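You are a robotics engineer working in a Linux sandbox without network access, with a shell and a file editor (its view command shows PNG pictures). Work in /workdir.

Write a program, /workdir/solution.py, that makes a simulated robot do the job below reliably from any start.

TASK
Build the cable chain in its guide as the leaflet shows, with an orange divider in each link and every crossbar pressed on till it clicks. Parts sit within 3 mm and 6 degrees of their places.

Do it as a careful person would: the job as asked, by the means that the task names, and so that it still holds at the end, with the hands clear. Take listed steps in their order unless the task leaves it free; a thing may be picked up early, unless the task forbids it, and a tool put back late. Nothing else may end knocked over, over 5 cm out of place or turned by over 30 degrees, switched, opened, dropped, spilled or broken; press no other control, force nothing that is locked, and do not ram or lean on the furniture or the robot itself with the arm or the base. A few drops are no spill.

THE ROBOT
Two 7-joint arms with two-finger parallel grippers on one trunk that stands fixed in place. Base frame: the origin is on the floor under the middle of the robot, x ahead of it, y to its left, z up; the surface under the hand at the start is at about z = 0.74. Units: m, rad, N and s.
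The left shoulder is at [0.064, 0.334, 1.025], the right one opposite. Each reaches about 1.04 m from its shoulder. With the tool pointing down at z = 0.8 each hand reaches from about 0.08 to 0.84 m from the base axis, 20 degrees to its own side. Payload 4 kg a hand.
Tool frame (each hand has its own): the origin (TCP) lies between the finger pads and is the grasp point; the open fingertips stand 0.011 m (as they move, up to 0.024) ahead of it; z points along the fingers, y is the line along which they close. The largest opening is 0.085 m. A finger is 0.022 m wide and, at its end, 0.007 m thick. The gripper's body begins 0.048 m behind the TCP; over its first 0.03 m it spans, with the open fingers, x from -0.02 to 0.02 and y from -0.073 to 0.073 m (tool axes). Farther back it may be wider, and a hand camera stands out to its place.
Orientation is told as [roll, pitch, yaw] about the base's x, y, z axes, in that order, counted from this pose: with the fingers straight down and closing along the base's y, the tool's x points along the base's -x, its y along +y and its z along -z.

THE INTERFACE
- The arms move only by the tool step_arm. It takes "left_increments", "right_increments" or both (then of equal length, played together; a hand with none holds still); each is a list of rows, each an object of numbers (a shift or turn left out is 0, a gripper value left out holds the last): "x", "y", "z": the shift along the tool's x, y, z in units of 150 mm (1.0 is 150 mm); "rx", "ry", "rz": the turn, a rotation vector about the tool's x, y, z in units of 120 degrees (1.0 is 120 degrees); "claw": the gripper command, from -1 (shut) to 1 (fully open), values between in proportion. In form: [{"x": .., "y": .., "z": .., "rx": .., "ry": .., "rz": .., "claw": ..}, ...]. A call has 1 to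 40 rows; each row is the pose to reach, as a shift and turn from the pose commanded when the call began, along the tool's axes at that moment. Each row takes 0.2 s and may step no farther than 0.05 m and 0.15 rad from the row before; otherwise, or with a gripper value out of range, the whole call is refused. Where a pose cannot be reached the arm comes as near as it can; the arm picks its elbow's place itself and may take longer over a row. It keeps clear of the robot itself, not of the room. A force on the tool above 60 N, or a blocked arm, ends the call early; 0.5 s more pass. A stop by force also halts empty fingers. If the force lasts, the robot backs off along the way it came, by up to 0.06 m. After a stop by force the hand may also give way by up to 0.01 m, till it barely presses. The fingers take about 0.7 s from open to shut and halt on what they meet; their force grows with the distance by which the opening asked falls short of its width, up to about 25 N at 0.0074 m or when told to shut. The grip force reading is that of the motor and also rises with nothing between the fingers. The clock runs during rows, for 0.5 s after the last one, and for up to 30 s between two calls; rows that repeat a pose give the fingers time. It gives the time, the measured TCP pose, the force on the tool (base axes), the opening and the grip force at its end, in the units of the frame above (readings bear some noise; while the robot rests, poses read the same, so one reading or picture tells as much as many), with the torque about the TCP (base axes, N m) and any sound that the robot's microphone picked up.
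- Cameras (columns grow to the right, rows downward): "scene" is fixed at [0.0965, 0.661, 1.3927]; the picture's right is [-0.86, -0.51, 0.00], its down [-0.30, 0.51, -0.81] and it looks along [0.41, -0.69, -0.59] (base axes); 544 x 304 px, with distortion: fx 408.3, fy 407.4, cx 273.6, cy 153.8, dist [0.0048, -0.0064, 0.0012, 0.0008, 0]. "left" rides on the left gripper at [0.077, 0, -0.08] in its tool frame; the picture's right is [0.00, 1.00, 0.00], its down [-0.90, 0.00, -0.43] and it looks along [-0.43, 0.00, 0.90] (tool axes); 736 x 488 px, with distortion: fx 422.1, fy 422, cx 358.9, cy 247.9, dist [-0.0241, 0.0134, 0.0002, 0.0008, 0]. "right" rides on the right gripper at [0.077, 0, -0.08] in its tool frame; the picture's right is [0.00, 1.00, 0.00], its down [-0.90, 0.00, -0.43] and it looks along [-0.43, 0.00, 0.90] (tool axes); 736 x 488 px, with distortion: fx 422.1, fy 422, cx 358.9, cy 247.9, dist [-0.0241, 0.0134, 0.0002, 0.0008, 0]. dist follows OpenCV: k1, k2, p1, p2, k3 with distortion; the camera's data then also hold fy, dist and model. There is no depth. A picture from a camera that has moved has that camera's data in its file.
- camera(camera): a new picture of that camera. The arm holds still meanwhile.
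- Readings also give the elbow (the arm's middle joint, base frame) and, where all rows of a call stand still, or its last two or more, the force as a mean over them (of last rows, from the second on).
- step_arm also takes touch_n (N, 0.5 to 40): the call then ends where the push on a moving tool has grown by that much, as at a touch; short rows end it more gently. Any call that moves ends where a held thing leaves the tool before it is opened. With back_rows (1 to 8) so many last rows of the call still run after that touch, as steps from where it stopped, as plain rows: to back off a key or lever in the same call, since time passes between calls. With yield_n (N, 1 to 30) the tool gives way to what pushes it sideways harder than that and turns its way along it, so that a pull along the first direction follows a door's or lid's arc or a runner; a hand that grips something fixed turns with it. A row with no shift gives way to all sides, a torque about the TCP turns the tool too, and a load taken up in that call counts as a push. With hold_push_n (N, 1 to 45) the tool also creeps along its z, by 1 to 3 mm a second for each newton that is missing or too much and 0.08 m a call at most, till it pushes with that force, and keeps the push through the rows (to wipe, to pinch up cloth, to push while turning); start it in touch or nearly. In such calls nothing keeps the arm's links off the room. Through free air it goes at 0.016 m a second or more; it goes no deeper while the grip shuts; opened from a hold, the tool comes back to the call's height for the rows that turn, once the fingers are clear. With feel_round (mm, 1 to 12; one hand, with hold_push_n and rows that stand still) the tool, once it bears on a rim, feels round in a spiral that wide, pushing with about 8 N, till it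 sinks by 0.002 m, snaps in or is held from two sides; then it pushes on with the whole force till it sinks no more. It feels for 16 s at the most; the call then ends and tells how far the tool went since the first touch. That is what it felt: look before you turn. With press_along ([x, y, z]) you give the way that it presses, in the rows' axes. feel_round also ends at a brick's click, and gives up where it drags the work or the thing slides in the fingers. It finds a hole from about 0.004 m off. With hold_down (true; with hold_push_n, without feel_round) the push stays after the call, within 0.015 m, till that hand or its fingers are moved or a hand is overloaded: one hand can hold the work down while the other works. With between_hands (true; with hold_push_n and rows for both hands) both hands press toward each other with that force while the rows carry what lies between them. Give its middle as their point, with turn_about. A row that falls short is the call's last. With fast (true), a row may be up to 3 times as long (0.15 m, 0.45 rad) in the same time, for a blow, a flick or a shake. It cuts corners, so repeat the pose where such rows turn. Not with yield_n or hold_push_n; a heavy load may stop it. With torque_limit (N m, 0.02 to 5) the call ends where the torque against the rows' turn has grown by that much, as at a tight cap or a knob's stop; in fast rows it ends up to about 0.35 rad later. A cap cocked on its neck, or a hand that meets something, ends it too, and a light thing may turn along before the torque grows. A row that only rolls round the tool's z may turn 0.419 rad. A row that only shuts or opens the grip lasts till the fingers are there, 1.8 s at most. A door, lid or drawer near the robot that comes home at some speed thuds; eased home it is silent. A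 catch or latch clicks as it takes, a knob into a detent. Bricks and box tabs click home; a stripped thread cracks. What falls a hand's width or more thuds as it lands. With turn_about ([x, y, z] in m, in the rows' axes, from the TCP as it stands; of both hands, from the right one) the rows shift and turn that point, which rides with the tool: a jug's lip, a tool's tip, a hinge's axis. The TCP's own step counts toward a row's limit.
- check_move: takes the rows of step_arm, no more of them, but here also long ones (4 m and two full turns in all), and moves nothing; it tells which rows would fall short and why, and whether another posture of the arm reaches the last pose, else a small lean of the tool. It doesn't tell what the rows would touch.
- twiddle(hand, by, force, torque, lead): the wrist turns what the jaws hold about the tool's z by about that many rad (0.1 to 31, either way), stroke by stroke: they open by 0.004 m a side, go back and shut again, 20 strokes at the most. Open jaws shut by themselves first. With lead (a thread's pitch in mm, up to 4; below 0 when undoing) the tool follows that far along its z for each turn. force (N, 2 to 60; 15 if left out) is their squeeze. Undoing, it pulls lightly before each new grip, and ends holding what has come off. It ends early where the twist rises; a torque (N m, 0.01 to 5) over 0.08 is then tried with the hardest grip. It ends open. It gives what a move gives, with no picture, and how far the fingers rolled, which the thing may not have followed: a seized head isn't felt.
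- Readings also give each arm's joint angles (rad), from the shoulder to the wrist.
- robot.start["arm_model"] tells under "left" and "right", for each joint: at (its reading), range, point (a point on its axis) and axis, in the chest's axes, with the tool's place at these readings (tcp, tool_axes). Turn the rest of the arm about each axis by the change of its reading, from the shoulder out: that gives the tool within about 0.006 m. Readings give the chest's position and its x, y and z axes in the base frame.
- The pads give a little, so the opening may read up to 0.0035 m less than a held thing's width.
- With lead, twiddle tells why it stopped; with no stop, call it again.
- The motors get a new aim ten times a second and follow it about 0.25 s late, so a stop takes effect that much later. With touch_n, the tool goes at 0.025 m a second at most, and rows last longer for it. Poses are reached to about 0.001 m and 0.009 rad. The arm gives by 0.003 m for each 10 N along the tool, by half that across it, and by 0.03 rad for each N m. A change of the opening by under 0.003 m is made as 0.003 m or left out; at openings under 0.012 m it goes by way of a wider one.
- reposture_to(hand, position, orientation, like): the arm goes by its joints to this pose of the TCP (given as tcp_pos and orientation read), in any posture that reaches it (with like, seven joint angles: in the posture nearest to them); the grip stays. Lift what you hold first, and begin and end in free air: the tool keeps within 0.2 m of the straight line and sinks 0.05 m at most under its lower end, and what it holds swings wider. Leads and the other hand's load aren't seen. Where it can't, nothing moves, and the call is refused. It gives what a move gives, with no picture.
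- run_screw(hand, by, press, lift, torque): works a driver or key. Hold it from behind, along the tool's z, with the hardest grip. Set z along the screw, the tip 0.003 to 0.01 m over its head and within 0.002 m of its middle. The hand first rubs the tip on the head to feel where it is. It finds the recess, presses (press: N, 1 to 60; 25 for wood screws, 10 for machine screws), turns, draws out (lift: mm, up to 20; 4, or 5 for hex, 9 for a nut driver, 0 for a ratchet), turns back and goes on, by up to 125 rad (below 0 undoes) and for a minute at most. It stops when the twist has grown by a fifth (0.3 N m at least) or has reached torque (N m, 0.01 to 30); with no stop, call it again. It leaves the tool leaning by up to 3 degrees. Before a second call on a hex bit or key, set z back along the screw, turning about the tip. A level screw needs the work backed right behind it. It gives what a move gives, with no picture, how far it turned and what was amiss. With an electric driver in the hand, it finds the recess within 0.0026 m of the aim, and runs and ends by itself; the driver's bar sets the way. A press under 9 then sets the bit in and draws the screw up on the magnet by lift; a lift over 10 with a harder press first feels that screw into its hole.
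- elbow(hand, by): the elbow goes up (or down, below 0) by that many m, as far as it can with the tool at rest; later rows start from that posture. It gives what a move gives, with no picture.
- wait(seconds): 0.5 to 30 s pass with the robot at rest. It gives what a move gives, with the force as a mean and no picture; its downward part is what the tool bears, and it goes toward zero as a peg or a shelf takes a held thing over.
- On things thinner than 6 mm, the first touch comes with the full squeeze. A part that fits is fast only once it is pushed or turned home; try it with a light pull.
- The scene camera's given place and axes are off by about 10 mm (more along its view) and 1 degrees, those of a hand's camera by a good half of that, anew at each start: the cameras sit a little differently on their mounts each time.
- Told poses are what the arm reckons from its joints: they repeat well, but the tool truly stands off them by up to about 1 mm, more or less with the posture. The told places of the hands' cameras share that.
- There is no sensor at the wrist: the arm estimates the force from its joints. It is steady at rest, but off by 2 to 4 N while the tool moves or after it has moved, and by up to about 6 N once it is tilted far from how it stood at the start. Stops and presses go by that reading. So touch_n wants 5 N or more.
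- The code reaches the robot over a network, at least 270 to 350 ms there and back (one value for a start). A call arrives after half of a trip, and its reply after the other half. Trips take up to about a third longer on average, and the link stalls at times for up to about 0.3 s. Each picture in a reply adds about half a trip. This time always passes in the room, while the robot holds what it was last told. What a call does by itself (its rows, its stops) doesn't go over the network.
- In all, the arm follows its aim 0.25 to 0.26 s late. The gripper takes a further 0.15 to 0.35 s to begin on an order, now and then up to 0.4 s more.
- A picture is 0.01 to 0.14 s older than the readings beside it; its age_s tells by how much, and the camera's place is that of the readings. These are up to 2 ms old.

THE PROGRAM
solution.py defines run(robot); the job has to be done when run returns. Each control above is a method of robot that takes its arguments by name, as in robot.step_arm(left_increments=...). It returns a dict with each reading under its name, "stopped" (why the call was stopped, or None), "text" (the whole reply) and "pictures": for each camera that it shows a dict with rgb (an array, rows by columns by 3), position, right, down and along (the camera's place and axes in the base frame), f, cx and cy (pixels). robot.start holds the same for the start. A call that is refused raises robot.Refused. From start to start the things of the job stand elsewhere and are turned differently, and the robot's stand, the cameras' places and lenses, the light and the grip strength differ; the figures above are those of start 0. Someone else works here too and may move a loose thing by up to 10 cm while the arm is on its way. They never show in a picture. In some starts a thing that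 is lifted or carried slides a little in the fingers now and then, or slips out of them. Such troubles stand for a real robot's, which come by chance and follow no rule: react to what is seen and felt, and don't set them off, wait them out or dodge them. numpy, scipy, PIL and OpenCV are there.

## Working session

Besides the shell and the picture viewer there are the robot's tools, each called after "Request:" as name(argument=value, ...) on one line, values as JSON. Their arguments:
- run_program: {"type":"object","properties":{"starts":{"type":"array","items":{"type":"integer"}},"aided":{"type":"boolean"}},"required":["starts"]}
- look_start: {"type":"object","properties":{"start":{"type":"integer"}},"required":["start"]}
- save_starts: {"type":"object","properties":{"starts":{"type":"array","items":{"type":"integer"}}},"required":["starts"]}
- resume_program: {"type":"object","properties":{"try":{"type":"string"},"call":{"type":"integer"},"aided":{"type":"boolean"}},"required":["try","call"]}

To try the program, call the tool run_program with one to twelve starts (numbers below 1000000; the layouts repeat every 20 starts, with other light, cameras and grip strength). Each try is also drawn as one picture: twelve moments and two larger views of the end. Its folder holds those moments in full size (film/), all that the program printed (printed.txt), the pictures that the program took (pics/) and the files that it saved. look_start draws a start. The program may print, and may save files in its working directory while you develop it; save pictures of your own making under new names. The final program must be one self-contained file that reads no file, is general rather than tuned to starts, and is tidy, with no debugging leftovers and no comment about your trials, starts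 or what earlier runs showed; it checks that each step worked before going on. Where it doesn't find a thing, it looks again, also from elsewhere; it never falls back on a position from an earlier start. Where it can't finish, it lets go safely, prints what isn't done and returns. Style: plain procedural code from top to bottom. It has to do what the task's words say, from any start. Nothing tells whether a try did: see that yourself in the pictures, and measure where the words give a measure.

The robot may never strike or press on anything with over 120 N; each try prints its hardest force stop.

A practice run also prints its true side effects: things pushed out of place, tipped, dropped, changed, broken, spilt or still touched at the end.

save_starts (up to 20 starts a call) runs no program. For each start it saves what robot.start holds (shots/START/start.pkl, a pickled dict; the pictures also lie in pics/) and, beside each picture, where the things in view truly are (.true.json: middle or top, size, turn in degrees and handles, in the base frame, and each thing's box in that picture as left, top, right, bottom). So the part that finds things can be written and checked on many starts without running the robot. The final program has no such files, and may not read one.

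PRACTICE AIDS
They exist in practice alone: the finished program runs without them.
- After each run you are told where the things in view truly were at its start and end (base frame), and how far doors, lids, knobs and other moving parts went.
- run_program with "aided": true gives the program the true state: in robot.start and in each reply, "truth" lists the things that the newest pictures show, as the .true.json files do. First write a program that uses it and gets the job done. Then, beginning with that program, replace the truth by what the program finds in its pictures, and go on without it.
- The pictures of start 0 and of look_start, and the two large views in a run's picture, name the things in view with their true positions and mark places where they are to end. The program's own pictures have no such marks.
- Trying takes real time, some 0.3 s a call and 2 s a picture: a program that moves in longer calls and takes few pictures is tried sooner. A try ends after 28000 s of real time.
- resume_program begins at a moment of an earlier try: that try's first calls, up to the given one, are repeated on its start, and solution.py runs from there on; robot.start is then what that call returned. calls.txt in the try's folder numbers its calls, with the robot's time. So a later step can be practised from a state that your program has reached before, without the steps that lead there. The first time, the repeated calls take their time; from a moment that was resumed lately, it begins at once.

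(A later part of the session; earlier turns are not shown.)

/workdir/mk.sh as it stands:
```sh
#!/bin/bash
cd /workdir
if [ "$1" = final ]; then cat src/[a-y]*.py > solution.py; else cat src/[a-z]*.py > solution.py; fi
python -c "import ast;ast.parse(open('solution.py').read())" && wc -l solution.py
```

```bash
cd /workdir && cat src/g_work.py
```

```text
# ---------------------------------------------------------------- looking round

# places high over the table to take pictures from: x, y, yaw and lean in degrees
LOOKOUTS = {"left": [(0.54, 0.28, 270, 0), (0.56, 0.08, 270, 0), (0.54, -0.02, 90, 0), (0.46, 0.02, 5, 0),
                     (0.60, 0.0, 0, 28), (0.54, 0.18, 70, 0)],
            "right": [(0.50, -0.30, 149, 0), (0.42, -0.30, 25, 0), (0.62, -0.30, 25, 0), (0.58, -0.26, 90, 0),
                      (0.60, -0.30, 270, 0)]}
NEEDED = {"link": 5, "end bracket": 1, "divider": 5, "crossbar": 5}


def way_to(cell, hand, goal, width, held=None):
    """A free route to the goal, rising first if there is none from here, or None."""
    room = surroundings(cell, hand, but=cell["held"])
    for rise in (0, 0.02, 0.05, 0.1):
        start = raised(cell["aim"][hand], rise)
        rising, joints = swing(cell["aim"][hand], start), joints_of(cell, hand)
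        for tool in rising:
            joints = None if joints is None else solve_joints(room["arm"], joints, tool)
        poses = None if joints is None else route(room, joints, start, goal, width, held)[0]
        if poses:
            return rising + poses
    return None


def go_to(cell, hand, goal, opening=None, held=None):
    poses = way_to(cell, hand, goal, opening or reading(cell, hand, "opening"), held)
    if poses is None:
        raise Trouble(f"the {hand} arm has no free way")
    travel(cell, hand, poses, opening)


def take_picture(cell, hand):
    return cell["robot"].camera(camera=hand)["pictures"][hand]


def look(cell, hand):
    return make_view(take_picture(cell, hand), reading(cell, hand, "opening"), cell["mounts"][hand])


def look_round(cell, shift):
    """Pictures of the whole table from both hands; the first ones also tell where the cameras sit."""
    views = {}
    for hand in HANDS:
        set_posture(cell, hand, HOME[hand], cell["postures"][hand][0])
        pictures = []
        for x, y, yaw, lean in LOOKOUTS[hand]:
            go_to(cell, hand, tool_at(x - shift, y, 1.08 - shift, *np.radians([yaw, lean])), WIDEST)
            pictures.append(take_picture(cell, hand))
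        go_to(cell, hand, PARK[hand])
        if hand not in cell["mounts"]:
            cell["mounts"][hand] = true_mount([make_view(picture, WIDEST, MOUNT) for picture in pictures])
        views[hand] = [make_view(picture, WIDEST, cell["mounts"][hand]) for picture in pictures]
    return views


def look_closely(cell, item):
    """Pictures of a thing from close by and from four sides, as far as an arm gets there."""
    x, y, z = middle_of(item)
    hand, views = "left" if y > 0 else "right", []
    cell["things"].append(item)
    set_posture(cell, hand, HOME[hand], cell["postures"][hand][0])
    for side in np.arange(4) * np.pi / 2:
        for rise, lean, turn in product((0, 0.04), (0, 0.35, -0.35), (0, 0.5, -0.5)):
            goal = raised(hover_over(tool_at(x, y, z, side + turn, lean)), rise)
            near = stretch(cell["arms"][hand], goal) < REACH and hand_clear(surroundings(cell, hand), goal, WIDEST)
            poses = way_to(cell, hand, goal, WIDEST) if near else None
            if poses:
                travel(cell, hand, poses, WIDEST)
                views.append(look(cell, hand))
                break
    go_to(cell, hand, PARK[hand])
    cell["things"].pop()
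    return views


def missing(cell):
    counts = dict(NEEDED, guide=1, leaflet=1)
    return [kind for kind, count in counts.items() for _ in range(count - len(of_kind(cell["things"], kind)))]


def racked_dividers(views, rack, others):
    """The dividers that stand in the rack's slots."""
    locate(views, rack, rack["pose"] @ pose_grid((1, 0.012, 0.001)), ON_TABLE, others, 0.7)
    found = []
    for k in range(-2, 3):
        item = dict(thing("divider", rack["pose"] @ frame((0, 0.042 * k, 0.008))), rack=rack)
        search([in_orange(view) for view in views], item, [(0, 0.012, 0.001)], 1, [rack])
        found += [item] * int(looks_right(views, item, [rack]))
    return found


def take_stock(cell, views):
    """Finds what stands on the table or in the rack. Parts that have moved since are left to the hunt."""
    maps, earlier = edge_maps(views), cell["things"]
    cell["edge"], cell["wall"] = table_bounds(views)
    known = [item for item in earlier if item["built"]] or find(views, maps, "guide", 1, [], cell["edge"])
    if known:
        known[0]["built"] = True
        known += of_kind(earlier, "leaflet") or find(views, maps, "leaflet", 1, known, known[0]["pose"][0, 3] + 0.1)
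        for rack in find(views, maps, "rack", 1, known, cell["edge"]):
            known += [rack] + racked_dividers(views, rack, known)
        for kind in () if earlier else ("link", "end bracket", "crossbar"):
            known += find(views, maps, kind, NEEDED[kind], known, cell["edge"])
        known += [item for item in earlier if item["kind"] in NEEDED and "rack" not in item
                  and all(norm(middle_of(item) - middle_of(other)) > 0.006 for other in of_kind(known, item["kind"]))
                  and support(views, item, earlier) > 0.3]
    cell["things"] = known


def hunt(cell, views, kind):
    """Looks for a missing part wherever its colour shows, then from close by, and notes it if it is there."""
    known = cell["things"]
    views = [with_evidence(cell, view, kind) for view in views]
    rated = [pose_anyhow(views, kind, spot, known) for spot in likely_spots(cell, views, kind)]
    rated = [(score, item) for score, item in rated if off_clutter(cell, middle_of(item))]
    for score, item in sorted(rated, key=lambda pair: -pair[0])[:2]:
        close = [with_evidence(cell, view, kind) for view in look_closely(cell, item)] if score > 0.15 else []
        if len(close) > 1:
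            score, item = pose_anyhow(close, kind, middle_of(item), known)
        if score > 0.35 and on_open_table(cell, middle_of(item)):
            known.append(item)
            return


def survey(cell):
    """Learns where everything is, looking again from other places while something is missing."""
    for shift in (0, 0.04, 0.08):
        taken = look_round(cell, shift)
        views = taken["left"] + taken["right"]
        if not cell["things"]:
            take_stock(cell, views)
            cell["mounts"] = {hand: refined_mount(taken[hand], cell["things"]) for hand in HANDS}
            cell["things"] = []
        take_stock(cell, views)
        if not {"guide", "leaflet"} & set(missing(cell)):
            for kind in missing(cell):
                hunt(cell, views, kind)
        if not missing(cell):
            cell["clutter"] = cell["clutter"] if len(cell["clutter"]) else clutter(views, cell["things"])
            return
        print("not found:", ", ".join(missing(cell)))
    if {"guide", "leaflet"} & set(missing(cell)):
        raise Trouble("the guide or the leaflet is not to be seen")


def forget(cell, part):
    """Leaves it to the next survey to tell where the part is."""
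    cell["things"] = [item for item in cell["things"] if item is not part]


# ---------------------------------------------------------------- picking

def spot(cell, view, part):
    """Corrects a standing part's pose from a close picture, a divider's by its rack's; tells whether it is there."""
    item = part.get("rack", part)
    if not astray(item) and item["kind"] != "divider":
        trial = thing(item["kind"], item["pose"])
        poses = item["pose"] @ pose_grid((0, 0.008, 0.001), (1, 0.008, 0.001), (5, 0.06, 0.03))
        if locate([view], trial, poses, ON_TABLE, [other for other in cell["things"] if other is not item]) < 0.3:
            return False
        correction = trial["pose"] @ inv(item["pose"])
        for other in cell["things"]:
            if other is item or other.get("rack") is item:
                other["pose"] = correction @ other["pose"]
    return looks_right([view], part, cell["things"])


def grip(cell, hand, opening):
    send(cell, hand, [cell["aim"][hand]], opening)


def holds(cell, step):
    opening, grasp = reading(cell, step["hand"], "opening"), step["grasp"]
    return max(grasp["width"] - 0.003, 0.0015) < opening < grasp["span"] + 0.003


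def feel_to(cell, hand, goal, force, step=0.004):
    """Goes straight to the goal or till it touches; gives how far above the goal the tool stays."""
    send(cell, hand, between(cell["aim"][hand], goal, step, 0.05)[:40], touch_n=force)
    return measured(cell, hand)[2, 3] - goal[2, 3]


def ease_off(cell, hand, goal):
    """Moves straight to the goal, slowly at first."""
    poses = between(cell["aim"][hand], goal, 0.006, 0.1)
    travel(cell, hand, poses[:2] + between(poses[:2][-1], goal, 0.02, 0.1))


def close_in(cell, step):
    """Goes to the part and looks at it closely; gives the tool pose in which to take hold."""
    hand, part = step["hand"], step["part"]
    set_posture(cell, hand, HOME[hand], step["posture"])
    travel(cell, hand, step["approach"], step["grasp"]["opening"])
    if not spot(cell, look(cell, hand), part):
        raise Trouble(f"the {part['kind']} is no longer where it was")
    tool = part["pose"] @ step["grasp"]["pose"]
    travel(cell, hand, swing(cell["aim"][hand], hover_over(tool)))
    return tool


def pick(cell, step, tool):
    """Grips the part and lifts it."""
    hand, part = step["hand"], step["part"]
    if feel_to(cell, hand, tool, 8) > 0.002:
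        raise Trouble(f"the fingers met something on the way down to the {part['kind']}")
    grip(cell, hand, 0)
    if not holds(cell, step):
        raise Trouble(f"the {part['kind']} is not in the fingers")
    cell["held"] = part
    ease_off(cell, hand, at_height(tool, step["lifted"][2, 3]))


def drag(cell, step, tool):
    """Sets the shut fingertips on the part and draws it along."""
    hand = step["hand"]
    if feel_to(cell, hand, raised(tool, 0.005), 8) > 0.002:
        raise Trouble(f"the fingers met something on the way down to the {step['part']['kind']}")
    feel_to(cell, hand, raised(tool, -0.004), 6, 0.001)
    start = cell["aim"][hand]
    travel(cell, hand, between(start, step["goal"] @ inv(step["part"]["pose"]) @ start, 0.005, 1))
    ease_off(cell, hand, raised(cell["aim"][hand], 0.008))
    travel(cell, hand, swing(cell["aim"][hand], step["above"]))


def set_down(cell, step, pose):
    """Lowers the held part till it touches down at the pose, lets go and draws the fingers back."""
    hand, tool = step["hand"], pose @ step["grasp"]["pose"]
    feel_to(cell, hand, raised(tool, -0.003), 7)
    grip(cell, hand, step["grasp"]["opening"])
    cell["held"] = None
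    ease_off(cell, hand, hover_over(cell["aim"][hand]))


def divider_in_hand(view, expected):
    """The held divider, if the end of its orange shows it; that tells its offset, or how far it has slid down."""
    orange = has_colour(view["colour"], "divider").astype(np.float32)
    shifts = product(np.arange(-6, 7) / 2000, [0], np.arange(17) / -1000)
    for shift in sorted(shifts, key=lambda shift: abs(shift[0]) + 0.003 * (shift[2] < 0)):
        held = thing("divider ends", expected @ frame(shift))
        uv = to_pixels(view, place(inv(view["camera"]) @ held["pose"], held["shape"]["hull"] * (1, 0, 1)))
        inside, outside = sample(orange, uv[uv[:, 1].argmin()] + [[(0, 2), (0, -2)]])[0]
        if inside > outside + 0.5:
            slack = [0.001, 0.001, 0.0002, 0.004, 0.01, 0.004]
            fit([view, in_orange(view, 1.1, 1.5)], held, slack, reaches=(3, 2, 2))
            return held
    return None


def in_hand(cell, step, view):
    """The held part as the picture shows it; it may have slid or turned between the pads."""
    kind = step["part"]["kind"]
    held = thing(kind, view["tool"] @ inv(step["grasp"]["pose"]))
    if kind == "divider":
        held = divider_in_hand(view, held["pose"])
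    else:
        pads = view["tool"] @ frame((0, 0, tip_ahead(step["grasp"]["width"]) - 0.008))
        slides = frame((0, 0, 0.006)) @ pose_grid((0, 0.008, 0.001), (2, 0.01, 0.001), (4, 0.48, 0.04))
        slack = [0.002, 0.001, 0.0005, 0.004, 0.015, 0.004]
        locate([view], held, pads @ slides @ inv(pads) @ held["pose"], slack, axes=pads)
    if not holds(cell, step) or held is None or support([view], held) < 0.3:
        raise Trouble(f"the {kind} has slipped")
    return held


# ---------------------------------------------------------------- building in

# kind: how far short of its seat it may stay when let go, the opening to let go with,
# and the offsets (along, across; in mm) to try in turn
ACROSS = [(0, a) for a in (0, -0.5, 0.5, 0, -1, 1, -0.3, 0.3, -0.7, 0.7, -1.4, 1.4)]
ROUND = [(0, 0), (1.3, 0), (-1.3, 0), (0, 0.9), (0, -0.9), (2.6, 0), (-2.6, 0), *product((1.5, -1.5), (0.9, -0.9))]
SEATING = {"link": (0.0025, 0.068, ACROSS), "end bracket": (0.0025, 0.068, ACROSS),
           "divider": (0.0025, 0.014, ROUND), "crossbar": (0.006, 0.068, ACROSS[:3])}


def seat_seen(cell, view, kind, number, held):
    """Where a part belongs as this picture shows it, told by the pins that it goes on or between."""
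    guide = cell["things"][0]
    joint = {"link": number - 1, "end bracket": 5}.get(kind, number)
    taker = cell["links"][joint - 1] if joint else guide
    others = [held] + [item for item in cell["things"] if item["built"] and item is not taker]
    seen = thing(taker["kind"], taker["pose"])
    poses = seen["pose"] @ pose_grid((0, 0.005, 0.0007), (1, 0.004, 0.0007))
    if locate([view], seen, poses, [0.003, 0.003, 0.002, 0.002, 0.002, 0.01], others, 1.5) < 0.25:
        raise Trouble("the chain is not to be seen")
    pins = place(guide["pose"], np.array([0.056 * joint, 0, 0.03]))
    return frame(place(seen["pose"] @ inv(taker["pose"]), pins) - pins) @ slot_pose(guide["pose"], kind, number)


def install(cell, step, number):
    """Lines the held part up over its seat, lowers it in and lets go; gives the pose in which it was left."""
    hand, kind = step["hand"], step["part"]["kind"]
    view = look(cell, hand)
    held = in_hand(cell, step, view)
    turned = inv(slot_pose(cell["things"][0]["pose"], kind, number)) @ step["goal"]
    seat = seat_seen(cell, view, kind, number, held)
    allowed, opening, offsets = SEATING[kind]
    room = surroundings(cell, hand, but=step["part"])
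    for along, across in offsets:
        tool = seat @ frame((along / 1000, across / 1000, 0)) @ turned @ inv(held["pose"]) @ view["tool"]
        if not hand_clear(room, tool, opening, fingers=False):
            raise Trouble(f"the {kind} has turned too far in the fingers")
        height = min(cell["aim"][hand][2, 3] + 0.006, view["tool"][2, 3])
        clear = at_height(cell["aim"][hand], height)
        travel(cell, hand, [clear] + swing(clear, at_height(tool, height)))
        short = feel_to(cell, hand, raised(tool, -0.002), 8) - 0.002
        if not holds(cell, step):
            raise Trouble(f"the {kind} has slipped")
        if short < allowed:
            grip(cell, hand, opening)
            cell["held"] = None
            ease_off(cell, hand, at_height(cell["aim"][hand], view["tool"][2, 3]))
            return seat @ turned
    raise Trouble(f"the {kind} does not go in")


def check_seated(cell, hand, kind, seat):
    """Looks whether a part that was let go sits in its place."""
    grip(cell, hand, WIDEST)
    view, seen = look(cell, hand), thing(kind, seat)
    others = [item for item in cell["things"] if item["built"]]
    poses = seat @ pose_grid((0, 0.003, 0.0007), (1, 0.003, 0.0007))
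    score = locate([view], seen, poses, [0.003, 0.003, 0.002, 0.03, 0.03, 0.03], others, 1.5)
    if score < 0.25 or not in_place(seen["pose"], seat):
        raise Trouble(f"the {kind} does not sit right")


def in_place(pose, seat):
    return np.less(apart(pose, seat), (0.004, 0.1)).all()


def press_home(cell, hand, seat):
    """Presses on the middle of a crossbar with the shut fingertips till it clicks."""
    grip(cell, hand, 0)
    above = cell["aim"][hand]
    down = -above[2, :3]
    tip = np.array([np.clip(down[0] / 0.1, -1, 1) * 0.0065, 0, tip_ahead(0) - 0.0045]) + 0.0045 * down
    tool = frame(place(seat, np.array([0, 0, 0.014])) - place(above, tip)) @ above
    travel(cell, hand, swing(above, raised(tool, 0.012)))
    for force in (22, 30, 40, 40):
        if not cell["clicks"]:
            feel_to(cell, hand, raised(tool, -0.03), force, 0.002)
            travel(cell, hand, between(cell["aim"][hand], raised(tool, 0.012), 0.015, 1))
    travel(cell, hand, swing(cell["aim"][hand], above))
    if not cell["clicks"]:
        raise Trouble("the crossbar does not click")


def carry_out(cell, step, number):
    """Takes the part and builds it in, or sets it down elsewhere."""
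    hand, part = step["hand"], step["part"]
    tool = close_in(cell, step)
    if step["way"] == "drag":
        drag(cell, step, tool)
    else:
        pick(cell, step, tool)
        travel(cell, hand, step["carry"])
    if step["way"] == "build":
        cell["clicks"] = 0
        seat = install(cell, step, number)
        if part["kind"] == "crossbar":
            press_home(cell, hand, seat)
        else:
            check_seated(cell, hand, part["kind"], seat)
        part["built"] = True
    elif cell["held"]:
        set_down(cell, step, step["goal"])
    part["pose"] = step["goal"]
    part.pop("rack", None)
    go_to(cell, hand, PARK[hand])


def retrace(cell, hand, path):
    """Goes back along a path, from the pose of it that is nearest."""
    nearest = int(np.argmin([np.dot(apart(cell["aim"][hand], tool), (1, 0.2)) for tool in path]))
    travel(cell, hand, swing(cell["aim"][hand], path[nearest]) + path[:nearest][::-1])


def back_out(cell, step):
    """Goes back the way that the hand came; a part that is still held is put back where it lay."""
    hand, part = step["hand"], step["part"]
    for attempt in range(3):
        try:
            holding = cell["held"] and holds(cell, step) and attempt < 2
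            if not holding:
                grip(cell, hand, max(step["grasp"]["opening"], reading(cell, hand, "opening")))
                cell["held"] = None
            now = cell["aim"][hand]
            rise = np.clip(step["above"][2, 3] - now[2, 3], 0.005, None)
            ease_off(cell, hand, raised(now, rise) if holding else now @ frame((0, 0, rise / now[2, 2])))
            path = [HOME[hand], *step["approach"], step["lifted"], *step["carry"]]
            retrace(cell, hand, path[len(step["approach"]) + 1:] if holding else path)
            if holding:
                set_down(cell, step, part["pose"])
                retrace(cell, hand, path)
            set_posture(cell, hand, HOME[hand], cell["postures"][hand][0])
            return go_to(cell, hand, PARK[hand])
        except Trouble as trouble:
            print(trouble)
    raise Trouble(f"the {hand} hand cannot be taken out of the way")


def build_in(cell, kind, number):
    """Puts one part in its place, first setting right whatever has fallen."""
    goal = slot_pose(cell["things"][0]["pose"], kind, number)
    goals = [goal] + [goal @ flat(0, 0, 0, np.pi)] * (kind in ("divider", "crossbar"))
    for _ in range(14):
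        step = plan_step(cell, kind, goals)
        if step is None:
            raise Trouble(f"no {kind} can be reached")
        part = step["part"]
        sure = step["way"] == "build" or step["way"] == "move" and not astray(part)
        try:
            carry_out(cell, step, number)
        except Trouble as trouble:
            print(f"{kind} {number}: {trouble}")
            cell["failed"].append(part["pose"] @ step["grasp"]["pose"])
            back_out(cell, step)
            sure = False
        if not sure and not part["built"]:
            forget(cell, part)
            survey(cell)
        for item in of_kind(cell["things"], kind):
            if any(in_place(item["pose"], seat) for seat in goals) and (item["built"] or kind != "crossbar"):
                item["built"] = True
                cell["links"] += [item] * (kind == "link")
                return
    raise Trouble(f"{kind} {number} could not be built in")


def run(robot):
    cell = dict(new_cell(robot.start), robot=robot)
    to_do = [(kind, number) for kind, count in NEEDED.items() for number in range(1, count + 1)]
    try:
        for hand, y in (("right", -0.3), ("left", 0.22)):
            start = cell["aim"][hand]
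            travel(cell, hand, swing(start, frame((0.5, y, 1.1) - start[:3, 3]) @ start))
            set_posture(cell, hand, HOME[hand], cell["postures"][hand][0])
            go_to(cell, hand, PARK[hand])
        survey(cell)
        while to_do:
            build_in(cell, *to_do[0])
            to_do.pop(0)
        print("The chain is built.")
    except Trouble as trouble:
        print(f"Stopped: {trouble}.")
        print("Not done:", ", ".join(f"{kind} {number}" for kind, number in to_do))
```

```bash
cd /workdir && sed -i 's/^DROP = .*/DROP = {}/' src/z_debug.py && ./mk.sh && cat src/f_plan.py
```

```text
1852 solution.py


# ---------------------------------------------------------------- planning

HOME = {"left": tool_at(0.50, 0.32, 1.10, 2.6), "right": tool_at(0.50, -0.30, 1.10, 2.6)}
PARK = {"left": tool_at(0.42, 0.42, 1.10, 2.6), "right": tool_at(0.38, -0.31, 1.10, 2.6)}
POSTURE = {"left": [0, 0.3, 0, 1.3, 0, 1.5, 0.5], "right": [0.3, 0.32, 0.35, 1.33, -0.1, 1.53, -0.5]}
SWIVELS = {"left": (0, 0.4, -0.4), "right": (0, -0.35, -0.7, 0.3)}
ARM_ROOM = np.array([0.09, 0.09, 0.09, 0.09, 0.08, 0.075, 0.07, 0.07, 0.055, 0.05, 0, 0])
COLUMN = (-0.05, 0.0)
REACH = 0.722
HOVER = 0.065
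LIFT = 0.055

# kind: how far the fingertips go past the point of a pinch and how far they stay above the part's foot, and the
# pinches: the axis to close along, the point midway between the two faces, their distance (all in mm)
GRIPS = {"link": (11, 13, [(1, (-4, 0, 24), 58), (1, (-14, 0, 24), 58)]),
         "end bracket": (11, 13, [(1, (-8, 0, 24), 58)]),
         "divider": (10, 12, [(1, (0, 0, 22), 4)]),
         "crossbar": (4.5, 4.5, [(1, (0, 0, 12), 58)])}
# further pinches, good only for moving a part about or turning it
PINCHES = {"link": [(1, (-4, 0, 10), 58), (2, (0, -26, 17), 34), (2, (0, 26, 17), 34)]
           + [(1, (0, y, z), 6.5) for y in (-25.75, 25.75) for z in (24, 10)],
           "end bracket": [(1, (-8, 0, 10), 58), (2, (-8, -22, 17), 34), (2, (-8, 22, 17), 34),
                           (0, (-1.5, 0, 24), 5), (2, (22, -20, 1.5), 3), (2, (22, 20, 1.5), 3)],
           "divider": [(0, (0, 0, z), 20) for z in (21, 15, 9)] + [(2, (x, 0, 15), 30) for x in (0, -5, 5)]
           + [(1, (0, 0, 8), 4)],
           "crossbar": [(0, (0, y, 12), 18) for y in (0, -18, 18)] + [(1, (x, 0, 12), 58) for x in (-5, 5)]}
CLOSING = [frame(turn=(0, 0, np.pi / 2)), np.eye(4), frame(turn=(np.pi / 2, 0, 0))]


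def off_foot(part, pose, point, tips):
    """The tool pose (in the part's frame) drawn up along the pads till the fingertips clear the part's foot."""
    floor, tool = foot(part["shape"], part["pose"]), part["pose"] @ pose
    margin = np.clip(place(part["pose"], point)[2] - floor - 0.006, 0.0007, GRIPS[part["kind"]][1] / 1000)
    up = tool[2, :3] * [1, 0, 1]
    return pose @ frame(up / (up @ up) * max(floor + margin - place(tool, tips)[:, 2].min(), 0))


def grasps(part, goal, way):
    """Ways to hold a part till it is at the goal; if the way is "askew", off square to its faces."""
    depth, _, pinches = GRIPS[part["kind"]]
    pinches = pinches + ([] if way == "build" else PINCHES[part["kind"]])
    slants = list(product(np.arange(-3, 4) * 0.23, (0, -0.2, 0.2))) if way == "askew" else [(0, 0)]
    skin, ends, found = part["shape"]["skin"], (part, dict(part, pose=goal)), []
    for (rank, (axis, point, width)), flip, angle in product(enumerate(pinches), (0, np.pi), range(48)):
        point, width = np.array(point) / 1000, width / 1000
        square = CLOSING[axis] @ tool_at(0, 0, 0, flip, angle * np.pi / 24)
        if (max(np.pi - tilt_of(end["pose"] @ square) for end in ends) > (0.8 if way == "build" else 1.06)
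                or way == "askew" and width > 0.03):
            continue
        up = part["pose"][2, :3]
        for skew, roll in slants:
            span = width / np.cos(skew) + 0.022 * np.tan(abs(skew)) + 0.01 * abs(roll)
            opening = max(span + 0.01, 0.02)
            tips = np.vstack([gripper_boxes(w)[:2, CORNERS].reshape(-1, 3) for w in (width, opening)])
            pose = (frame(point, skew * up) @ frame(turn=roll * np.cross(square[:3, 1], up)) @ square
                    @ frame((0, 0, depth / 1000 - tip_ahead(width))))
            for end in ends:
                pose = off_foot(end, pose, point, tips)
            cost = sum(1.5 * (np.pi - tilt_of(T)) ** 2 + 0.2 * max(-T[2, 0], 0) for T in (part["pose"] @ pose, goal @ pose))
            if all(gaps(gripper_boxes(w), pose, skin).min() > 0 for w in (span + 0.001, opening)):
                found.append({"pose": pose, "width": width, "span": span, "opening": opening,
                              "cost": cost + 0.1 * min(rank, 3) + 2 * abs(skew) + 4 * abs(roll)})
    return found


def skeleton(points, tool):
    """Points along the arm, from the shoulder to the TCP."""
    knots = np.array([points[1], points[3], points[5], tool[:3, 3]])
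    share = np.array([0.25, 0.5, 0.75, 1])[:, None]
    return np.vstack([a + (b - a) * share for a, b in zip(knots, knots[1:])])


def gaps(boxes, pose, cloud):
    """For each box in the pose's frame, its distance to the nearest of the points."""
    local = place(inv(pose), cloud)
    local = local[(np.abs(local) < 0.21).all(1)][:, None]
    outside = np.maximum(boxes[:, 0::2] - local, local - boxes[:, 1::2]).clip(0)
    return np.sqrt((outside ** 2).sum(-1).min(0, initial=1.0))


def surroundings(cell, hand, but=None):
    """What a hand has to keep clear of: the things on the table, the leaflet, the wall, the other arm."""
    clouds = {"low": [np.zeros((1, 3))], "leaflet": [np.zeros((1, 3))]}
    for item in cell["things"]:
        if item is not but:
            clouds["leaflet" if item["kind"] == "leaflet" else "low"].append(
                place(item["pose"], item["shape"]["skin"]))
    room = {name: np.vstack(parts) for name, parts in clouds.items()}
    other = HANDS[1 - HANDS.index(hand)]
    tool, _, points = forward(cell["arms"][other], cell["parked"][other])
    room.update(arm=cell["arms"][hand], tree=cKDTree(room["leaflet"]), other=skeleton(points, tool),
                plan=cKDTree(room["low"][:, :2]), top=max(room["low"][:, 2].max(), TABLE), edge=cell["edge"],
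                wall=cell["wall"], guide=next((t["pose"][0, 3] for t in cell["things"]), 0.6))
    return room


def hand_clear(room, tool, opening, held=None, fingers=True):
    """Whether the gripper, and what it holds (shape, pose in the tool frame), touch nothing at this pose."""
    boxes = gripper_boxes(opening)
    corners = place(tool, boxes[:, CORNERS])
    need = np.array([0.002] * 4 + [0.004] * 2 + [0.008] * 5)
    slack = np.interp(tool[2, 3] - TABLE, (0.05, 0.12), (0.007, 0.015))
    if (corners[..., 1].min() < room["wall"] + slack - 0.003 or gaps(boxes, tool, room["leaflet"]).min() < slack
            or (corners[..., 2].min(1) < TABLE + need - 0.0015).any()):
        return False
    if held:
        bounds = np.c_[held[0]["low"], held[0]["high"]].reshape(1, 6)
        if (place(tool @ held[1], bounds[0, CORNERS])[:, 1].min() < room["wall"] + 0.004
                or gaps(bounds, tool @ held[1], room["leaflet"])[0] < 0.008
                or foot(held[0], tool @ held[1]) < room["top"] + 0.002):
            return False
    low = corners[..., 2].min(1) < room["top"] + need
    low[:4] &= fingers
    return not low.any() or (gaps(boxes[low], tool, room["low"]) > need[low]).all()


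def follow(room, joints, poses, opening, held=None, fingers=True):
    """The joint angles after these poses, or None if the arm cannot follow them or would touch something."""
    arm = room["arm"]
    for tool, joints in paced(arm, joints, forward(arm, joints)[0], poses):
        if joints is None or joints[3] < 0.3 or joints[5] < 0.3:
            return None
        if (joints < arm["range"][:, 0] + 0.1).any() or (joints > arm["range"][:, 1] - 0.1).any():
            return None
        bones = skeleton(forward(arm, joints)[2], tool)
        if ((bones[:, 1] - ARM_ROOM < room["wall"]).any() or (room["tree"].query(bones)[0] < ARM_ROOM).any()
                or norm(bones[:, None] - room["other"], axis=-1).min() < 0.17
                or norm(bones[:, :2] - COLUMN, axis=1).min() < 0.17
                or not hand_clear(room, tool, opening, held, fingers)):
            return None
    return joints


def exposure(room, poses, held):
    """How much of a carry leads over other things, the chain or the table's edge, where a fall does harm."""
    spots = np.array([(tool @ held[1])[:2, 3] for tool in poses])
    near = np.clip((held[0]["radius"] + 0.03 - room["plan"].query(spots)[0]) / 0.03, 0, 1)
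    chain = np.clip((0.07 - np.abs(spots[:, 0] - room["guide"])) / 0.03, 0, 1) * near
    return (0.15 + near + 2 * chain + 5 * (spots[:, 0] < room["edge"] + 0.07)).sum()


def route(room, joints, start, end, opening, held=None):
    """Free poses from start to end, straight or by way of the open table, and the joints there."""
    def moved(T, x, y, z):
        return frame((x, y, z) - T[:3, 3]) @ T

    (x0, y0, z0), (x1, y1, z1) = start[:3, 3], end[:3, 3]
    x, z = min(room["guide"] - 0.03, 0.55), (z0 + z1) / 2
    ways = [[]]
    for y in np.clip([y1, y0, (y0 + y1) / 2], -0.25, 0.25):
        middle = [moved(start, x, y, z), moved(end, x, y, z)]
        ways += [middle, [moved(start, min(x, x0), y0, z0)] + middle + [moved(end, min(x, x1), y1, z1)]]
    if held:
        lane = min(x1, room["guide"] - 0.095)
        exits = [(x0 + 0.07 * np.cos(a), y0 + 0.07 * np.sin(a)) for a in np.arange(8) * np.pi / 4]
        ways += [[moved(start, *spot, z0), moved(end, lane, y1, z1)]
                 for spot in exits + [(lane, y0), (lane, y1), (lane, max(y0, -0.2)), (lane, min(y0, 0.2))]]
    paths = []
    for way, long_way in product(ways, (False, True)):
        knots = [start] + way + [end]
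        paths.append([T for k in range(len(knots) - 1)
                      for T in swing(knots[k], knots[k + 1], long_way and k == len(way) // 2)])
    for poses in sorted(paths, key=lambda path: exposure(room, path, held)) if held else paths:
        reached = follow(room, joints, poses, opening, held)
        if reached is not None:
            return poses, reached
    return None, None


def stretch(arm, tool):
    """Distance from the shoulder to the wrist for a tool pose."""
    return norm(place(tool @ inv(arm["tool"]), arm["points"][5]) - arm["points"][1])


def hover_over(tool):
    return tool @ frame((0, 0, HOVER / tool[2, 2]))


def approaches(cell, room, hand, pick, lifted, opening):
    """The postures in which the arm can take hold and lift, each with the route there and the joints after it."""
    found, hover = [], hover_over(pick)
    if all(hand_clear(room, tool, opening) for tool in between(hover, pick, 0.01, 1)[::-1]):
        for posture in cell["postures"][hand]:
            poses, joints = route(room, posture, HOME[hand], hover, opening)
            joints = follow(room, joints, swing(hover, pick) + swing(pick, lifted), opening) if poses else None
            found += [] if joints is None else [(posture, poses, joints)]
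    return found


def delivery(room, joints, step):
    """The route on which the lifted part can be carried, if the arm can also put it down and leave."""
    grasp, put = step["grasp"], step["goal"] @ step["grasp"]["pose"]
    building = step["way"] == "build"
    leave = step["above"] if building else hover_over(put)
    if hand_clear(room, put, grasp["opening"], fingers=not building):
        held = (step["part"]["shape"], inv(grasp["pose"]))
        carry, joints = route(room, joints, step["lifted"], step["above"], grasp["width"], held)
        if carry:
            down = swing(step["above"], put) + swing(put, leave)
            joints = follow(room, joints, down, grasp["opening"], fingers=not building)
        if joints is not None and route(room, joints, leave, PARK[step["hand"]], grasp["opening"])[0]:
            return carry
    return None


def plan(cell, part, goals, way):
    """The easiest way to bring a part to one of the goals, played through on the arm model, or None."""
    rooms = {hand: surroundings(cell, hand, but=part) for hand in HANDS}
    level = max(TABLE + LIFT, rooms["left"]["top"] + 0.012) + 0.02 * (tilt_of(part["pose"]) > 0.5)
    rises = [level - foot(part["shape"], T) for T in (part["pose"], goals[0])]
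    options = []
    for (hand, room), grasp in product(rooms.items(), grasps(part, goals[0], way)):
        pick = part["pose"] @ grasp["pose"]
        far = max(stretch(room["arm"], T) for T in (pick, raised(pick, rises[0]), hover_over(pick)))
        failures = sum(np.less(apart(pick, tool), (0.01, 0.3)).all() for tool in cell["failed"])
        for goal in goals if far < REACH else []:
            put = goal @ grasp["pose"]
            farthest = max(far, stretch(room["arm"], put), stretch(room["arm"], raised(put, rises[1])))
            cost = grasp["cost"] + 12 * max(farthest - 0.67, 0) + farthest + 0.02 * apart(pick, put)[1]
            if farthest < REACH:
                options.append((cost + 0.3 * failures, {
                    "hand": hand, "part": part, "grasp": grasp, "goal": goal, "way": way,
                    "lifted": raised(pick, rises[0]), "above": raised(put, rises[1])}))
    ways, tries = {}, 0
    for _, step in sorted(options, key=lambda option: option[0]):
        hand, grasp = step["hand"], step["grasp"]
        if (hand, id(grasp)) not in ways:
            ways[hand, id(grasp)] = approaches(cell, rooms[hand], hand, part["pose"] @ grasp["pose"],
                                               step["lifted"], grasp["opening"])
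        for posture, approach, joints in ways[hand, id(grasp)]:
            carry, tries = delivery(rooms[hand], joints, step), tries + 1
            if carry:
                return dict(step, posture=posture, approach=approach, carry=carry)
        if tries > 600:
            break
    return None


def fingertip_poses(part, shoulder):
    """Tool poses, upright ones first, that set the shut fingertips on a part's top, over its base."""
    skin = place(part["pose"], part["shape"]["skin"])
    top, base = skin[skin[:, 2] > skin[:, 2].max() - 0.001], skin[skin[:, 2] < skin[:, 2].min() + 0.001]
    if len(top) > 0.15 * len(skin):
        middle, tips = top.mean(0), gripper_boxes(0)[:2, CORNERS].reshape(-1, 3)
        nearest = base[norm(base - shoulder, axis=1).argsort()[:6]].mean(0)
        outward = np.arctan2(*(middle - shoulder)[1::-1])
        for lean, share, yaw, spin in product((0.2, 0.4, 0.6, 0.75, 0.9), (0, 0.85), range(-12, 13), range(16)):
            tool = tool_at(0, 0, 0, outward + 0.1 * yaw, lean) @ flat(0, 0, 0, spin * np.pi / 8)
            ends, contact = place(tool, tips), middle + share * (nearest - middle) * (1, 1, 0)
            yield frame(contact - ends[ends[:, 2] < ends[:, 2].min() + 0.001].mean(0)) @ tool


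def plan_drag(cell, part):
    """A way to draw a flat part that cannot be gripped toward the open table, or None."""
    hand = "left" if part["pose"][1, 3] > 0 else "right"
    room, skin = surroundings(cell, hand, but=part), place(part["pose"], part["shape"]["skin"])
    shifts = [length * np.array([np.cos(a), np.sin(a), 0]) for length in (0.07, 0.15) for a in np.arange(16) * np.pi / 8]
    shifts = [shift for shift in shifts if on_open_table(cell, skin + 1.2 * shift).all()
              and all(room["plan"].query((skin + s * shift)[:, :2])[0].min() > 0.003 for s in np.linspace(0.1, 1, 10))]
    shifts.sort(key=lambda shift: norm((middle_of(part) + shift)[:2] - (0.5, 0)))
    for tool in fingertip_poses(part, room["arm"]["points"][1]) if shifts else []:
        hover = hover_over(tool)
        near = max(stretch(room["arm"], tool), stretch(room["arm"], hover)) < REACH
        ways = approaches(cell, room, hand, tool, tool, 0) if near else []
        for (posture, approach, joints), shift in product(ways, shifts[:6]):
            end, leave = frame(shift) @ tool, frame(shift) @ hover
            joints = follow(room, joints, swing(tool, end) + swing(end, leave), 0)
            if joints is not None and route(room, joints, leave, PARK[hand], 0)[0]:
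                return {"hand": hand, "part": part, "way": "drag", "goal": frame(shift) @ part["pose"],
                        "grasp": {"pose": inv(part["pose"]) @ tool, "opening": 0}, "posture": posture,
                        "approach": approach, "lifted": hover, "above": leave, "carry": swing(hover, leave)}
    return None


def astray(part):
    """Whether a loose part does anything but stand upright on the table or in the rack."""
    return tilt_of(part["pose"]) > 0.1 or part["pose"][2, 3] > TABLE + 0.002 and "rack" not in part


def in_the_way(part, guide):
    """Whether a loose part takes up room that the chain or the fingers that build it need."""
    x, y, z = place(inv(guide["pose"]) @ part["pose"], part["shape"]["skin"]).T
    return ((x > -0.03) & (x < 0.345) & (np.abs(y) < np.where(z > 0.016, 0.048, 0.033))).any()


def turns(part):
    """Ways to have a part turned when it is let go, first those from which it settles most nearly upright."""
    shape, pose, tilt = part["shape"], part["pose"], tilt_of(part["pose"])
    axes = [np.cross(pose[:3, 2], (0, 0, 1))] if tilt < 2.6 else [s * pose[:3, k] for k in (1, 0) for s in (1, -1)]
    rated = []
    for axis, angle in product(axes, [tilt, *np.radians(np.arange(120, 30, -10))] if tilt > 0.01 else []):
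        turned, less = (frame(turn=a * axis / norm(axis)) @ pose for a in (angle, angle - 0.15))
        rest = settled(shape, turned)
        left, fall = tilt_of(rest), apart(rest, turned)[1]
        sure = fall < 0.06 or abs(tilt_of(settled(shape, less)) - left) < 0.2
        if angle <= tilt and sure and left < max(tilt - 0.7, 0.1):
            rated.append((left + 0.5 * fall, turned))
    return [turned for _, turned in sorted(rated, key=lambda pair: pair[0])]


def free_spots(cell, part, turned):
    """Poses on the open table, within easy reach of both hands, in which the part could be set down."""
    room = surroundings(cell, "left", but=part)
    spots = np.array(list(product(np.arange(cell["edge"] + 0.06, room["guide"] + 0.12, 0.01),
                                  np.arange(-0.35, 0.4, 0.01))))
    radius = norm((place(turned, part["shape"]["hull"]) - place(turned, part["shape"]["middle"]))[:, :2], axis=1).max()
    free = cKDTree(np.vstack([room["low"][:, :2], room["leaflet"][:, :2], cell["clutter"]])).query(spots)[0] - radius
    cost = np.abs(spots - (0.46, 0)) @ (1, 0.5) + 4 * (0.05 - free).clip(0)
    chosen = []
    for spot in spots[free > 0.015][np.argsort(cost[free > 0.015])]:
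        if len(chosen) < 3 and all(norm(spot - other) > 0.07 for other in chosen):
            chosen.append(spot)
    return [on_table(part["shape"], flat(0, 0, 0, yaw) @ turned, *spot)
            for spot in chosen for yaw in np.arange(8) * np.pi / 4]


def plan_step(cell, kind, goals):
    """What to do next: set right a part that lies amiss, build one in, or move one to where it can be taken."""
    def misses(part):
        return sum(norm(tool[:3, 3] - middle_of(part)) < 0.04 for tool in cell["failed"]) // 2

    loose = sorted((item for item in cell["things"] if item["kind"] in GRIPS and not item["built"]),
                   key=lambda item: -item["pose"][1, 3])
    amiss = [part for part in loose if astray(part) or in_the_way(part, cell["things"][0])]
    ready = [part for part in of_kind(loose, kind) if not astray(part)]
    jobs = [(part, "build") for part in ready if in_the_way(part, cell["things"][0])]
    jobs += [(part, way) for part in amiss for way in ("turn", "move", "askew", "drag")]
    jobs += [(part, way) for way in ("build", "move", "askew", "drag") for part in ready]
    for part, way in sorted(jobs, key=lambda job: misses(job[0])):
        for turned in turns(part) if way == "turn" else [settled(part["shape"], part["pose"])]:
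            places = goals if way == "build" else free_spots(cell, part, turned)
            step = plan_drag(cell, part) if way == "drag" else places and plan(cell, part, places, way)
            if step:
                return step
    return None


def slot_pose(guide, kind, number):
    """Where a part belongs; links, dividers and crossbars are numbered from 1 at the fixed bracket."""
    x, z = {"link": (56 * number - 28, 4), "end bracket": (302, 4),
            "divider": (56 * number, 8), "crossbar": (56 * number, 29)}[kind]
    return guide @ frame((x / 1000, 0, z / 1000))


def new_cell(start):
    """All that the program knows; things[0] is the guide."""
    cell = {"reply": start, "things": [], "links": [], "held": None, "failed": [], "clicks": 0, "wall": -0.47,
            "edge": 0.2, "clutter": np.zeros((0, 2)), "mounts": {}, "arms": {hand: read_arm(start, hand) for hand in HANDS}, "postures": {},
            "parked": {}}
    cell["aim"] = {hand: measured(cell, hand) for hand in HANDS}
    for hand, arm in cell["arms"].items():
        joints = solve_joints(arm, np.array(POSTURE[hand]), HOME[hand])
        cell["postures"][hand] = [swivelled(arm, joints, by) for by in SWIVELS[hand]]
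        for tool in swing(HOME[hand], PARK[hand]):
            joints = solve_joints(arm, joints, tool)
        cell["parked"][hand] = joints
    return cell
```

Request:
run_program(starts=[81,85,93,82], aided=true)

```text
start 81: the program ran to its end; ended at 1277 s after 498 calls; force stops 0; side effects: none; picture: runs/025_start81/film.png
truly, at the start (base frame, m): chain link middle [0.527, 0.176, 0.757], turned 133.0 degrees; divider middle [0.506, -0.388, 0.763], turned -88.0 degrees; chain link middle [0.784, 0.081, 0.757], turned -79.0 degrees; divider middle [0.548, -0.387, 0.763], turned -88.0 degrees; chain link middle [0.526, -0.151, 0.757], turned 50.0 degrees; divider middle [0.59, -0.385, 0.763], turned -88.0 degrees; chain link middle [0.527, -0.021, 0.757], turned -163.0 degrees; divider middle [0.632, -0.384, 0.763], turned -88.0 degrees; chain link middle [0.561, -0.271, 0.757], turned -18.0 degrees; divider middle [0.674, -0.382, 0.763], turned -88.0 degrees; end bracket middle [0.698, 0.247, 0.757], turned -160.0 degrees; crossbar middle [0.567, -0.462, 0.747], turned 86.0 degrees; crossbar middle [0.473, -0.529, 0.747], turned -165.0 degrees; crossbar middle [0.737, -0.406, 0.747], turned -157.0 degrees; crossbar middle [0.653, -0.275, 0.748], turned -18.0 degrees; crossbar middle [0.9, -0.516, 0.747], turned 54.0 degrees
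truly, at the end (base frame, m): chain link middle [0.703, 0.012, 0.761], turned -90.0 degrees; chain link middle [0.704, -0.044, 0.761], turned -90.0 degrees; divider middle [0.704, -0.185, 0.763], turned -90.0 degrees; chain link middle [0.704, -0.157, 0.761], turned -90.0 degrees; divider middle [0.704, -0.129, 0.763], turned -90.0 degrees; chain link middle [0.704, -0.1, 0.761], turned -90.0 degrees; divider middle [0.704, -0.072, 0.763], turned -90.0 degrees; chain link middle [0.704, -0.213, 0.761], turned -90.0 degrees; divider middle [0.704, -0.016, 0.763], turned -90.0 degrees; end bracket middle [0.704, -0.263, 0.761], turned -90.0 degrees; crossbar middle [0.704, -0.128, 0.776], turned 90.0 degrees; crossbar middle [0.704, -0.185, 0.776], turned -90.0 degrees; crossbar middle [0.704, -0.072, 0.776], turned -90.0 degrees; crossbar middle [0.704, -0.016, 0.776], turned 90.0 degrees; crossbar middle [0.704, -0.241, 0.776], turned 90.0 degrees; oak sample middle [0.558, 0.34, 0.748], turned -4.0 degrees
truly, parts that move: brown mailer right front ear turns from 90 (shut) to 0 (open) degrees: -0 at the start, -0 to -0 on the way, -0 at the end; brown mailer right inner wall turns from 90 (shut) to 0 (open) degrees: 0 at the start, 0 to 0 on the way, 0 at the end; brown mailer right wall top turns from 90 (shut) to 0 (open) degrees: 0 at the start, 0 to 0 on the way, 0 at the end; brown mailer right outer wall turns from 90 (shut) to 0 (open) degrees: -0 at the start, -0 to -0 on the way, -0 at the end
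crossbar 4: the right arm was stopped: stopped in row 14 (right hand): the held thing left the tool; the commanded pose is now the measured one
The chain is built.

start 85: the program ran to its end; ended at 1288 s after 477 calls; force stops 0; side effects: none; picture: runs/025_start85/film.png
truly, at the start (base frame, m): chain link middle [0.529, 0.082, 0.757], turned 100.0 degrees; divider middle [0.517, -0.273, 0.763], turned -87.0 degrees; chain link middle [0.567, 0.275, 0.757], turned 77.0 degrees; divider middle [0.559, -0.271, 0.763], turned -87.0 degrees; chain link middle [0.502, -0.025, 0.757], turned 174.0 degrees; divider middle [0.601, -0.268, 0.763], turned -87.0 degrees; chain link middle [0.472, -0.132, 0.757], turned 132.0 degrees; divider middle [0.643, -0.266, 0.763], turned -87.0 degrees; chain link middle [0.72, 0.04, 0.757], turned 99.0 degrees; divider middle [0.685, -0.264, 0.763], turned -87.0 degrees; end bracket middle [0.779, 0.255, 0.757], turned -151.0 degrees; crossbar middle [0.62, -0.353, 0.747], turned 68.0 degrees; crossbar middle [0.448, -0.294, 0.747], turned 21.0 degrees; crossbar middle [0.481, -0.399, 0.747], turned -34.0 degrees; crossbar middle [0.745, -0.398, 0.747], turned -52.0 degrees; crossbar middle [0.735, -0.187, 0.747], turned 162.0 degrees
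truly, at the end (base frame, m): chain link middle [0.654, 0.001, 0.761], turned -90.0 degrees; divider middle [0.654, -0.139, 0.763], turned -90.0 degrees; chain link middle [0.654, 0.057, 0.761], turned -90.0 degrees; chain link middle [0.654, -0.055, 0.761], turned -90.0 degrees; chain link middle [0.654, -0.111, 0.761], turned -90.0 degrees; divider middle [0.654, 0.028, 0.763], turned -91.0 degrees; chain link middle [0.653, 0.112, 0.761], turned -90.0 degrees; divider middle [0.653, 0.084, 0.763], turned -90.0 degrees; end bracket middle [0.653, -0.16, 0.761], turned -90.0 degrees; crossbar middle [0.654, -0.027, 0.776], turned 90.0 degrees; crossbar middle [0.654, 0.029, 0.776], turned 90.0 degrees; crossbar middle [0.481, -0.399, 0.747], turned -34.0 degrees; crossbar middle [0.654, -0.087, 0.776], turned -90.0 degrees; crossbar middle [0.653, 0.084, 0.776], turned -90.0 degrees; divider rest middle [0.599, -0.269, 0.748], turned -87.0 degrees; oak sample middle [0.508, 0.44, 0.748], turned -4.0 degrees
truly, parts that move: brown mailer right inner wall turns from 90 (shut) to 0 (open) degrees: 0 at the start, 0 to 0 on the way, 0 at the end; brown mailer right wall top turns from 90 (shut) to 0 (open) degrees: 0 at the start, 0 to 0 on the way, 0 at the end; brown mailer right front ear turns from 90 (shut) to 0 (open) degrees: -0 at the start, -0 to -0 on the way, -0 at the end; brown mailer right lid wing turns from 90 (shut) to 0 (open) degrees: 0 at the start, 0 to 0 on the way, 0 at the end
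manded pose is now the measured one
crossbar 1: the fingers met something on the way down to the crossbar
crossbar 4: the crossbar does not click
the right arm was stopped: stopped in row 8 (right hand): the arm was blocked (upper arm on something outside); the commanded pose is now the measured one
the right arm was stopped: stopped in row 3 (right hand): the arm was blocked (upper arm on something outside); the commanded pose is now the measured one
the right arm was stopped: stopped in row 3 (right hand): the arm was blocked (upper arm on something outside); the commanded pose is now the measured one
Stopped: the right hand cannot be taken out of the way.
Not done: crossbar 4, crossbar 5

start 93: the program ran to its end; ended at 1501 s after 562 calls; force stops 0; side effects: none; picture: runs/025_start93/film.png
truly, at the start (base frame, m): chain link middle [0.408, 0.174, 0.757], turned 173.0 degrees; divider middle [0.499, -0.289, 0.763], turned -86.0 degrees; chain link middle [0.522, 0.108, 0.757], turned 54.0 degrees; divider middle [0.54, -0.286, 0.763], turned -86.0 degrees; chain link middle [0.416, -0.011, 0.757], turned -150.0 degrees; divider middle [0.582, -0.283, 0.763], turned -86.0 degrees; chain link middle [0.427, -0.117, 0.757], turned -17.0 degrees; divider middle [0.624, -0.281, 0.763], turned -86.0 degrees; chain link middle [0.403, -0.21, 0.757], turned -178.0 degrees; divider middle [0.666, -0.278, 0.763], turned -86.0 degrees; end bracket middle [0.477, 0.281, 0.757], turned -26.0 degrees; crossbar middle [0.585, -0.43, 0.747], turned 27.0 degrees; crossbar middle [0.782, -0.368, 0.747], turned 154.0 degrees; crossbar middle [0.694, -0.379, 0.747], turned -13.0 degrees; crossbar middle [0.511, -0.408, 0.747], turned -176.0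 degrees; crossbar middle [0.71, -0.143, 0.747], turned -10.0 degrees
truly, at the end (base frame, m): chain link middle [0.604, 0.056, 0.761], turned -90.0 degrees; divider middle [0.604, -0.141, 0.763], turned -90.0 degrees; chain link middle [0.603, 0.112, 0.761], turned -90.0 degrees; divider middle [0.604, -0.084, 0.763], turned -90.0 degrees; chain link middle [0.604, 0.0, 0.761], turned -90.0 degrees; divider middle [0.604, -0.028, 0.763], turned -90.0 degrees; chain link middle [0.604, -0.056, 0.761], turned -90.0 degrees; divider middle [0.604, 0.028, 0.763], turned -90.0 degrees; chain link middle [0.604, -0.113, 0.761], turned -90.0 degrees; divider middle [0.604, 0.084, 0.763], turned -90.0 degrees; end bracket middle [0.604, -0.162, 0.761], turned -90.0 degrees; crossbar middle [0.604, -0.141, 0.776], turned 90.0 degrees; crossbar middle [0.604, 0.028, 0.776], turned -90.0 degrees; crossbar middle [0.604, -0.028, 0.776], turned -90.0 degrees; crossbar middle [0.604, -0.084, 0.776], turned 90.0 degrees; crossbar middle [0.604, 0.084, 0.776], turned 90.0 degrees
truly, parts that move: brown mailer right inner wall turns from 90 (shut) to 0 (open) degrees: 0 at the start, 0 to 0 on the way, 0 at the end
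end bracket 1: the left arm was stopped: stopped in row 12 (left hand): the held thing left the tool; the commanded pose is now the measured one
crossbar 1: the crossbar is not in the fingers
crossbar 4: the right arm was stopped: stopped in row 6 (right hand): the arm was blocked (upper arm on something outside); the commanded pose is now the measured one
crossbar 5: the right arm was stopped: stopped in row 13 (right hand): the held thing left the tool; the commanded pose is now the measured one
The chain is built.

start 82: the program ran to its end; ended at 860 s after 347 calls; force stops 0; side effects: none; picture: runs/025_start82/film.png
truly, at the start (base frame, m): chain link middle [0.408, 0.205, 0.757], turned -69.0 degrees; divider middle [0.503, -0.316, 0.763], turned -77.0 degrees; chain link middle [0.431, 0.088, 0.757], turned -3.0 degrees; divider middle [0.544, -0.307, 0.763], turned -77.0 degrees; chain link middle [0.436, -0.006, 0.757], turned -176.0 degrees; divider middle [0.585, -0.297, 0.763], turned -77.0 degrees; chain link middle [0.472, -0.095, 0.757], turned 168.0 degrees; divider middle [0.626, -0.287, 0.763], turned -77.0 degrees; chain link middle [0.409, -0.231, 0.757], turned 160.0 degrees; divider middle [0.667, -0.278, 0.763], turned -77.0 degrees; end bracket middle [0.516, 0.18, 0.757], turned 96.0 degrees; crossbar middle [0.399, -0.396, 0.747], turned -137.0 degrees; crossbar middle [0.619, -0.397, 0.747], turned 50.0 degrees; crossbar middle [0.661, -0.201, 0.748], turned -123.0 degrees; crossbar middle [0.771, -0.398, 0.747], turned 103.0 degrees; crossbar middle [0.467, -0.416, 0.747], turned -14.0 degrees
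truly, at the end (base frame, m): chain link middle [0.603, 0.112, 0.761], turned -90.0 degrees; divider middle [0.604, -0.141, 0.763], turned -90.0 degrees; chain link middle [0.604, 0.056, 0.761], turned -90.0 degrees; divider middle [0.604, -0.085, 0.763], turned -90.0 degrees; chain link middle [0.604, -0.001, 0.761], turned -90.0 degrees; divider middle [0.604, -0.029, 0.763], turned -90.0 degrees; chain link middle [0.604, -0.057, 0.761], turned -90.0 degrees; divider middle [0.604, 0.028, 0.763], turned -90.0 degrees; chain link middle [0.604, -0.113, 0.761], turned -90.0 degrees; divider middle [0.604, 0.084, 0.763], turned -90.0 degrees; end bracket middle [0.604, -0.163, 0.761], turned -90.0 degrees; crossbar middle [0.604, 0.028, 0.776], turned -90.0 degrees; crossbar middle [0.604, -0.029, 0.776], turned 90.0 degrees; crossbar middle [0.604, 0.084, 0.776], turned -90.0 degrees; crossbar middle [0.604, -0.085, 0.776], turned 90.0 degrees; crossbar middle [0.604, -0.141, 0.776], turned 90.0 degrees
The chain is built.
```

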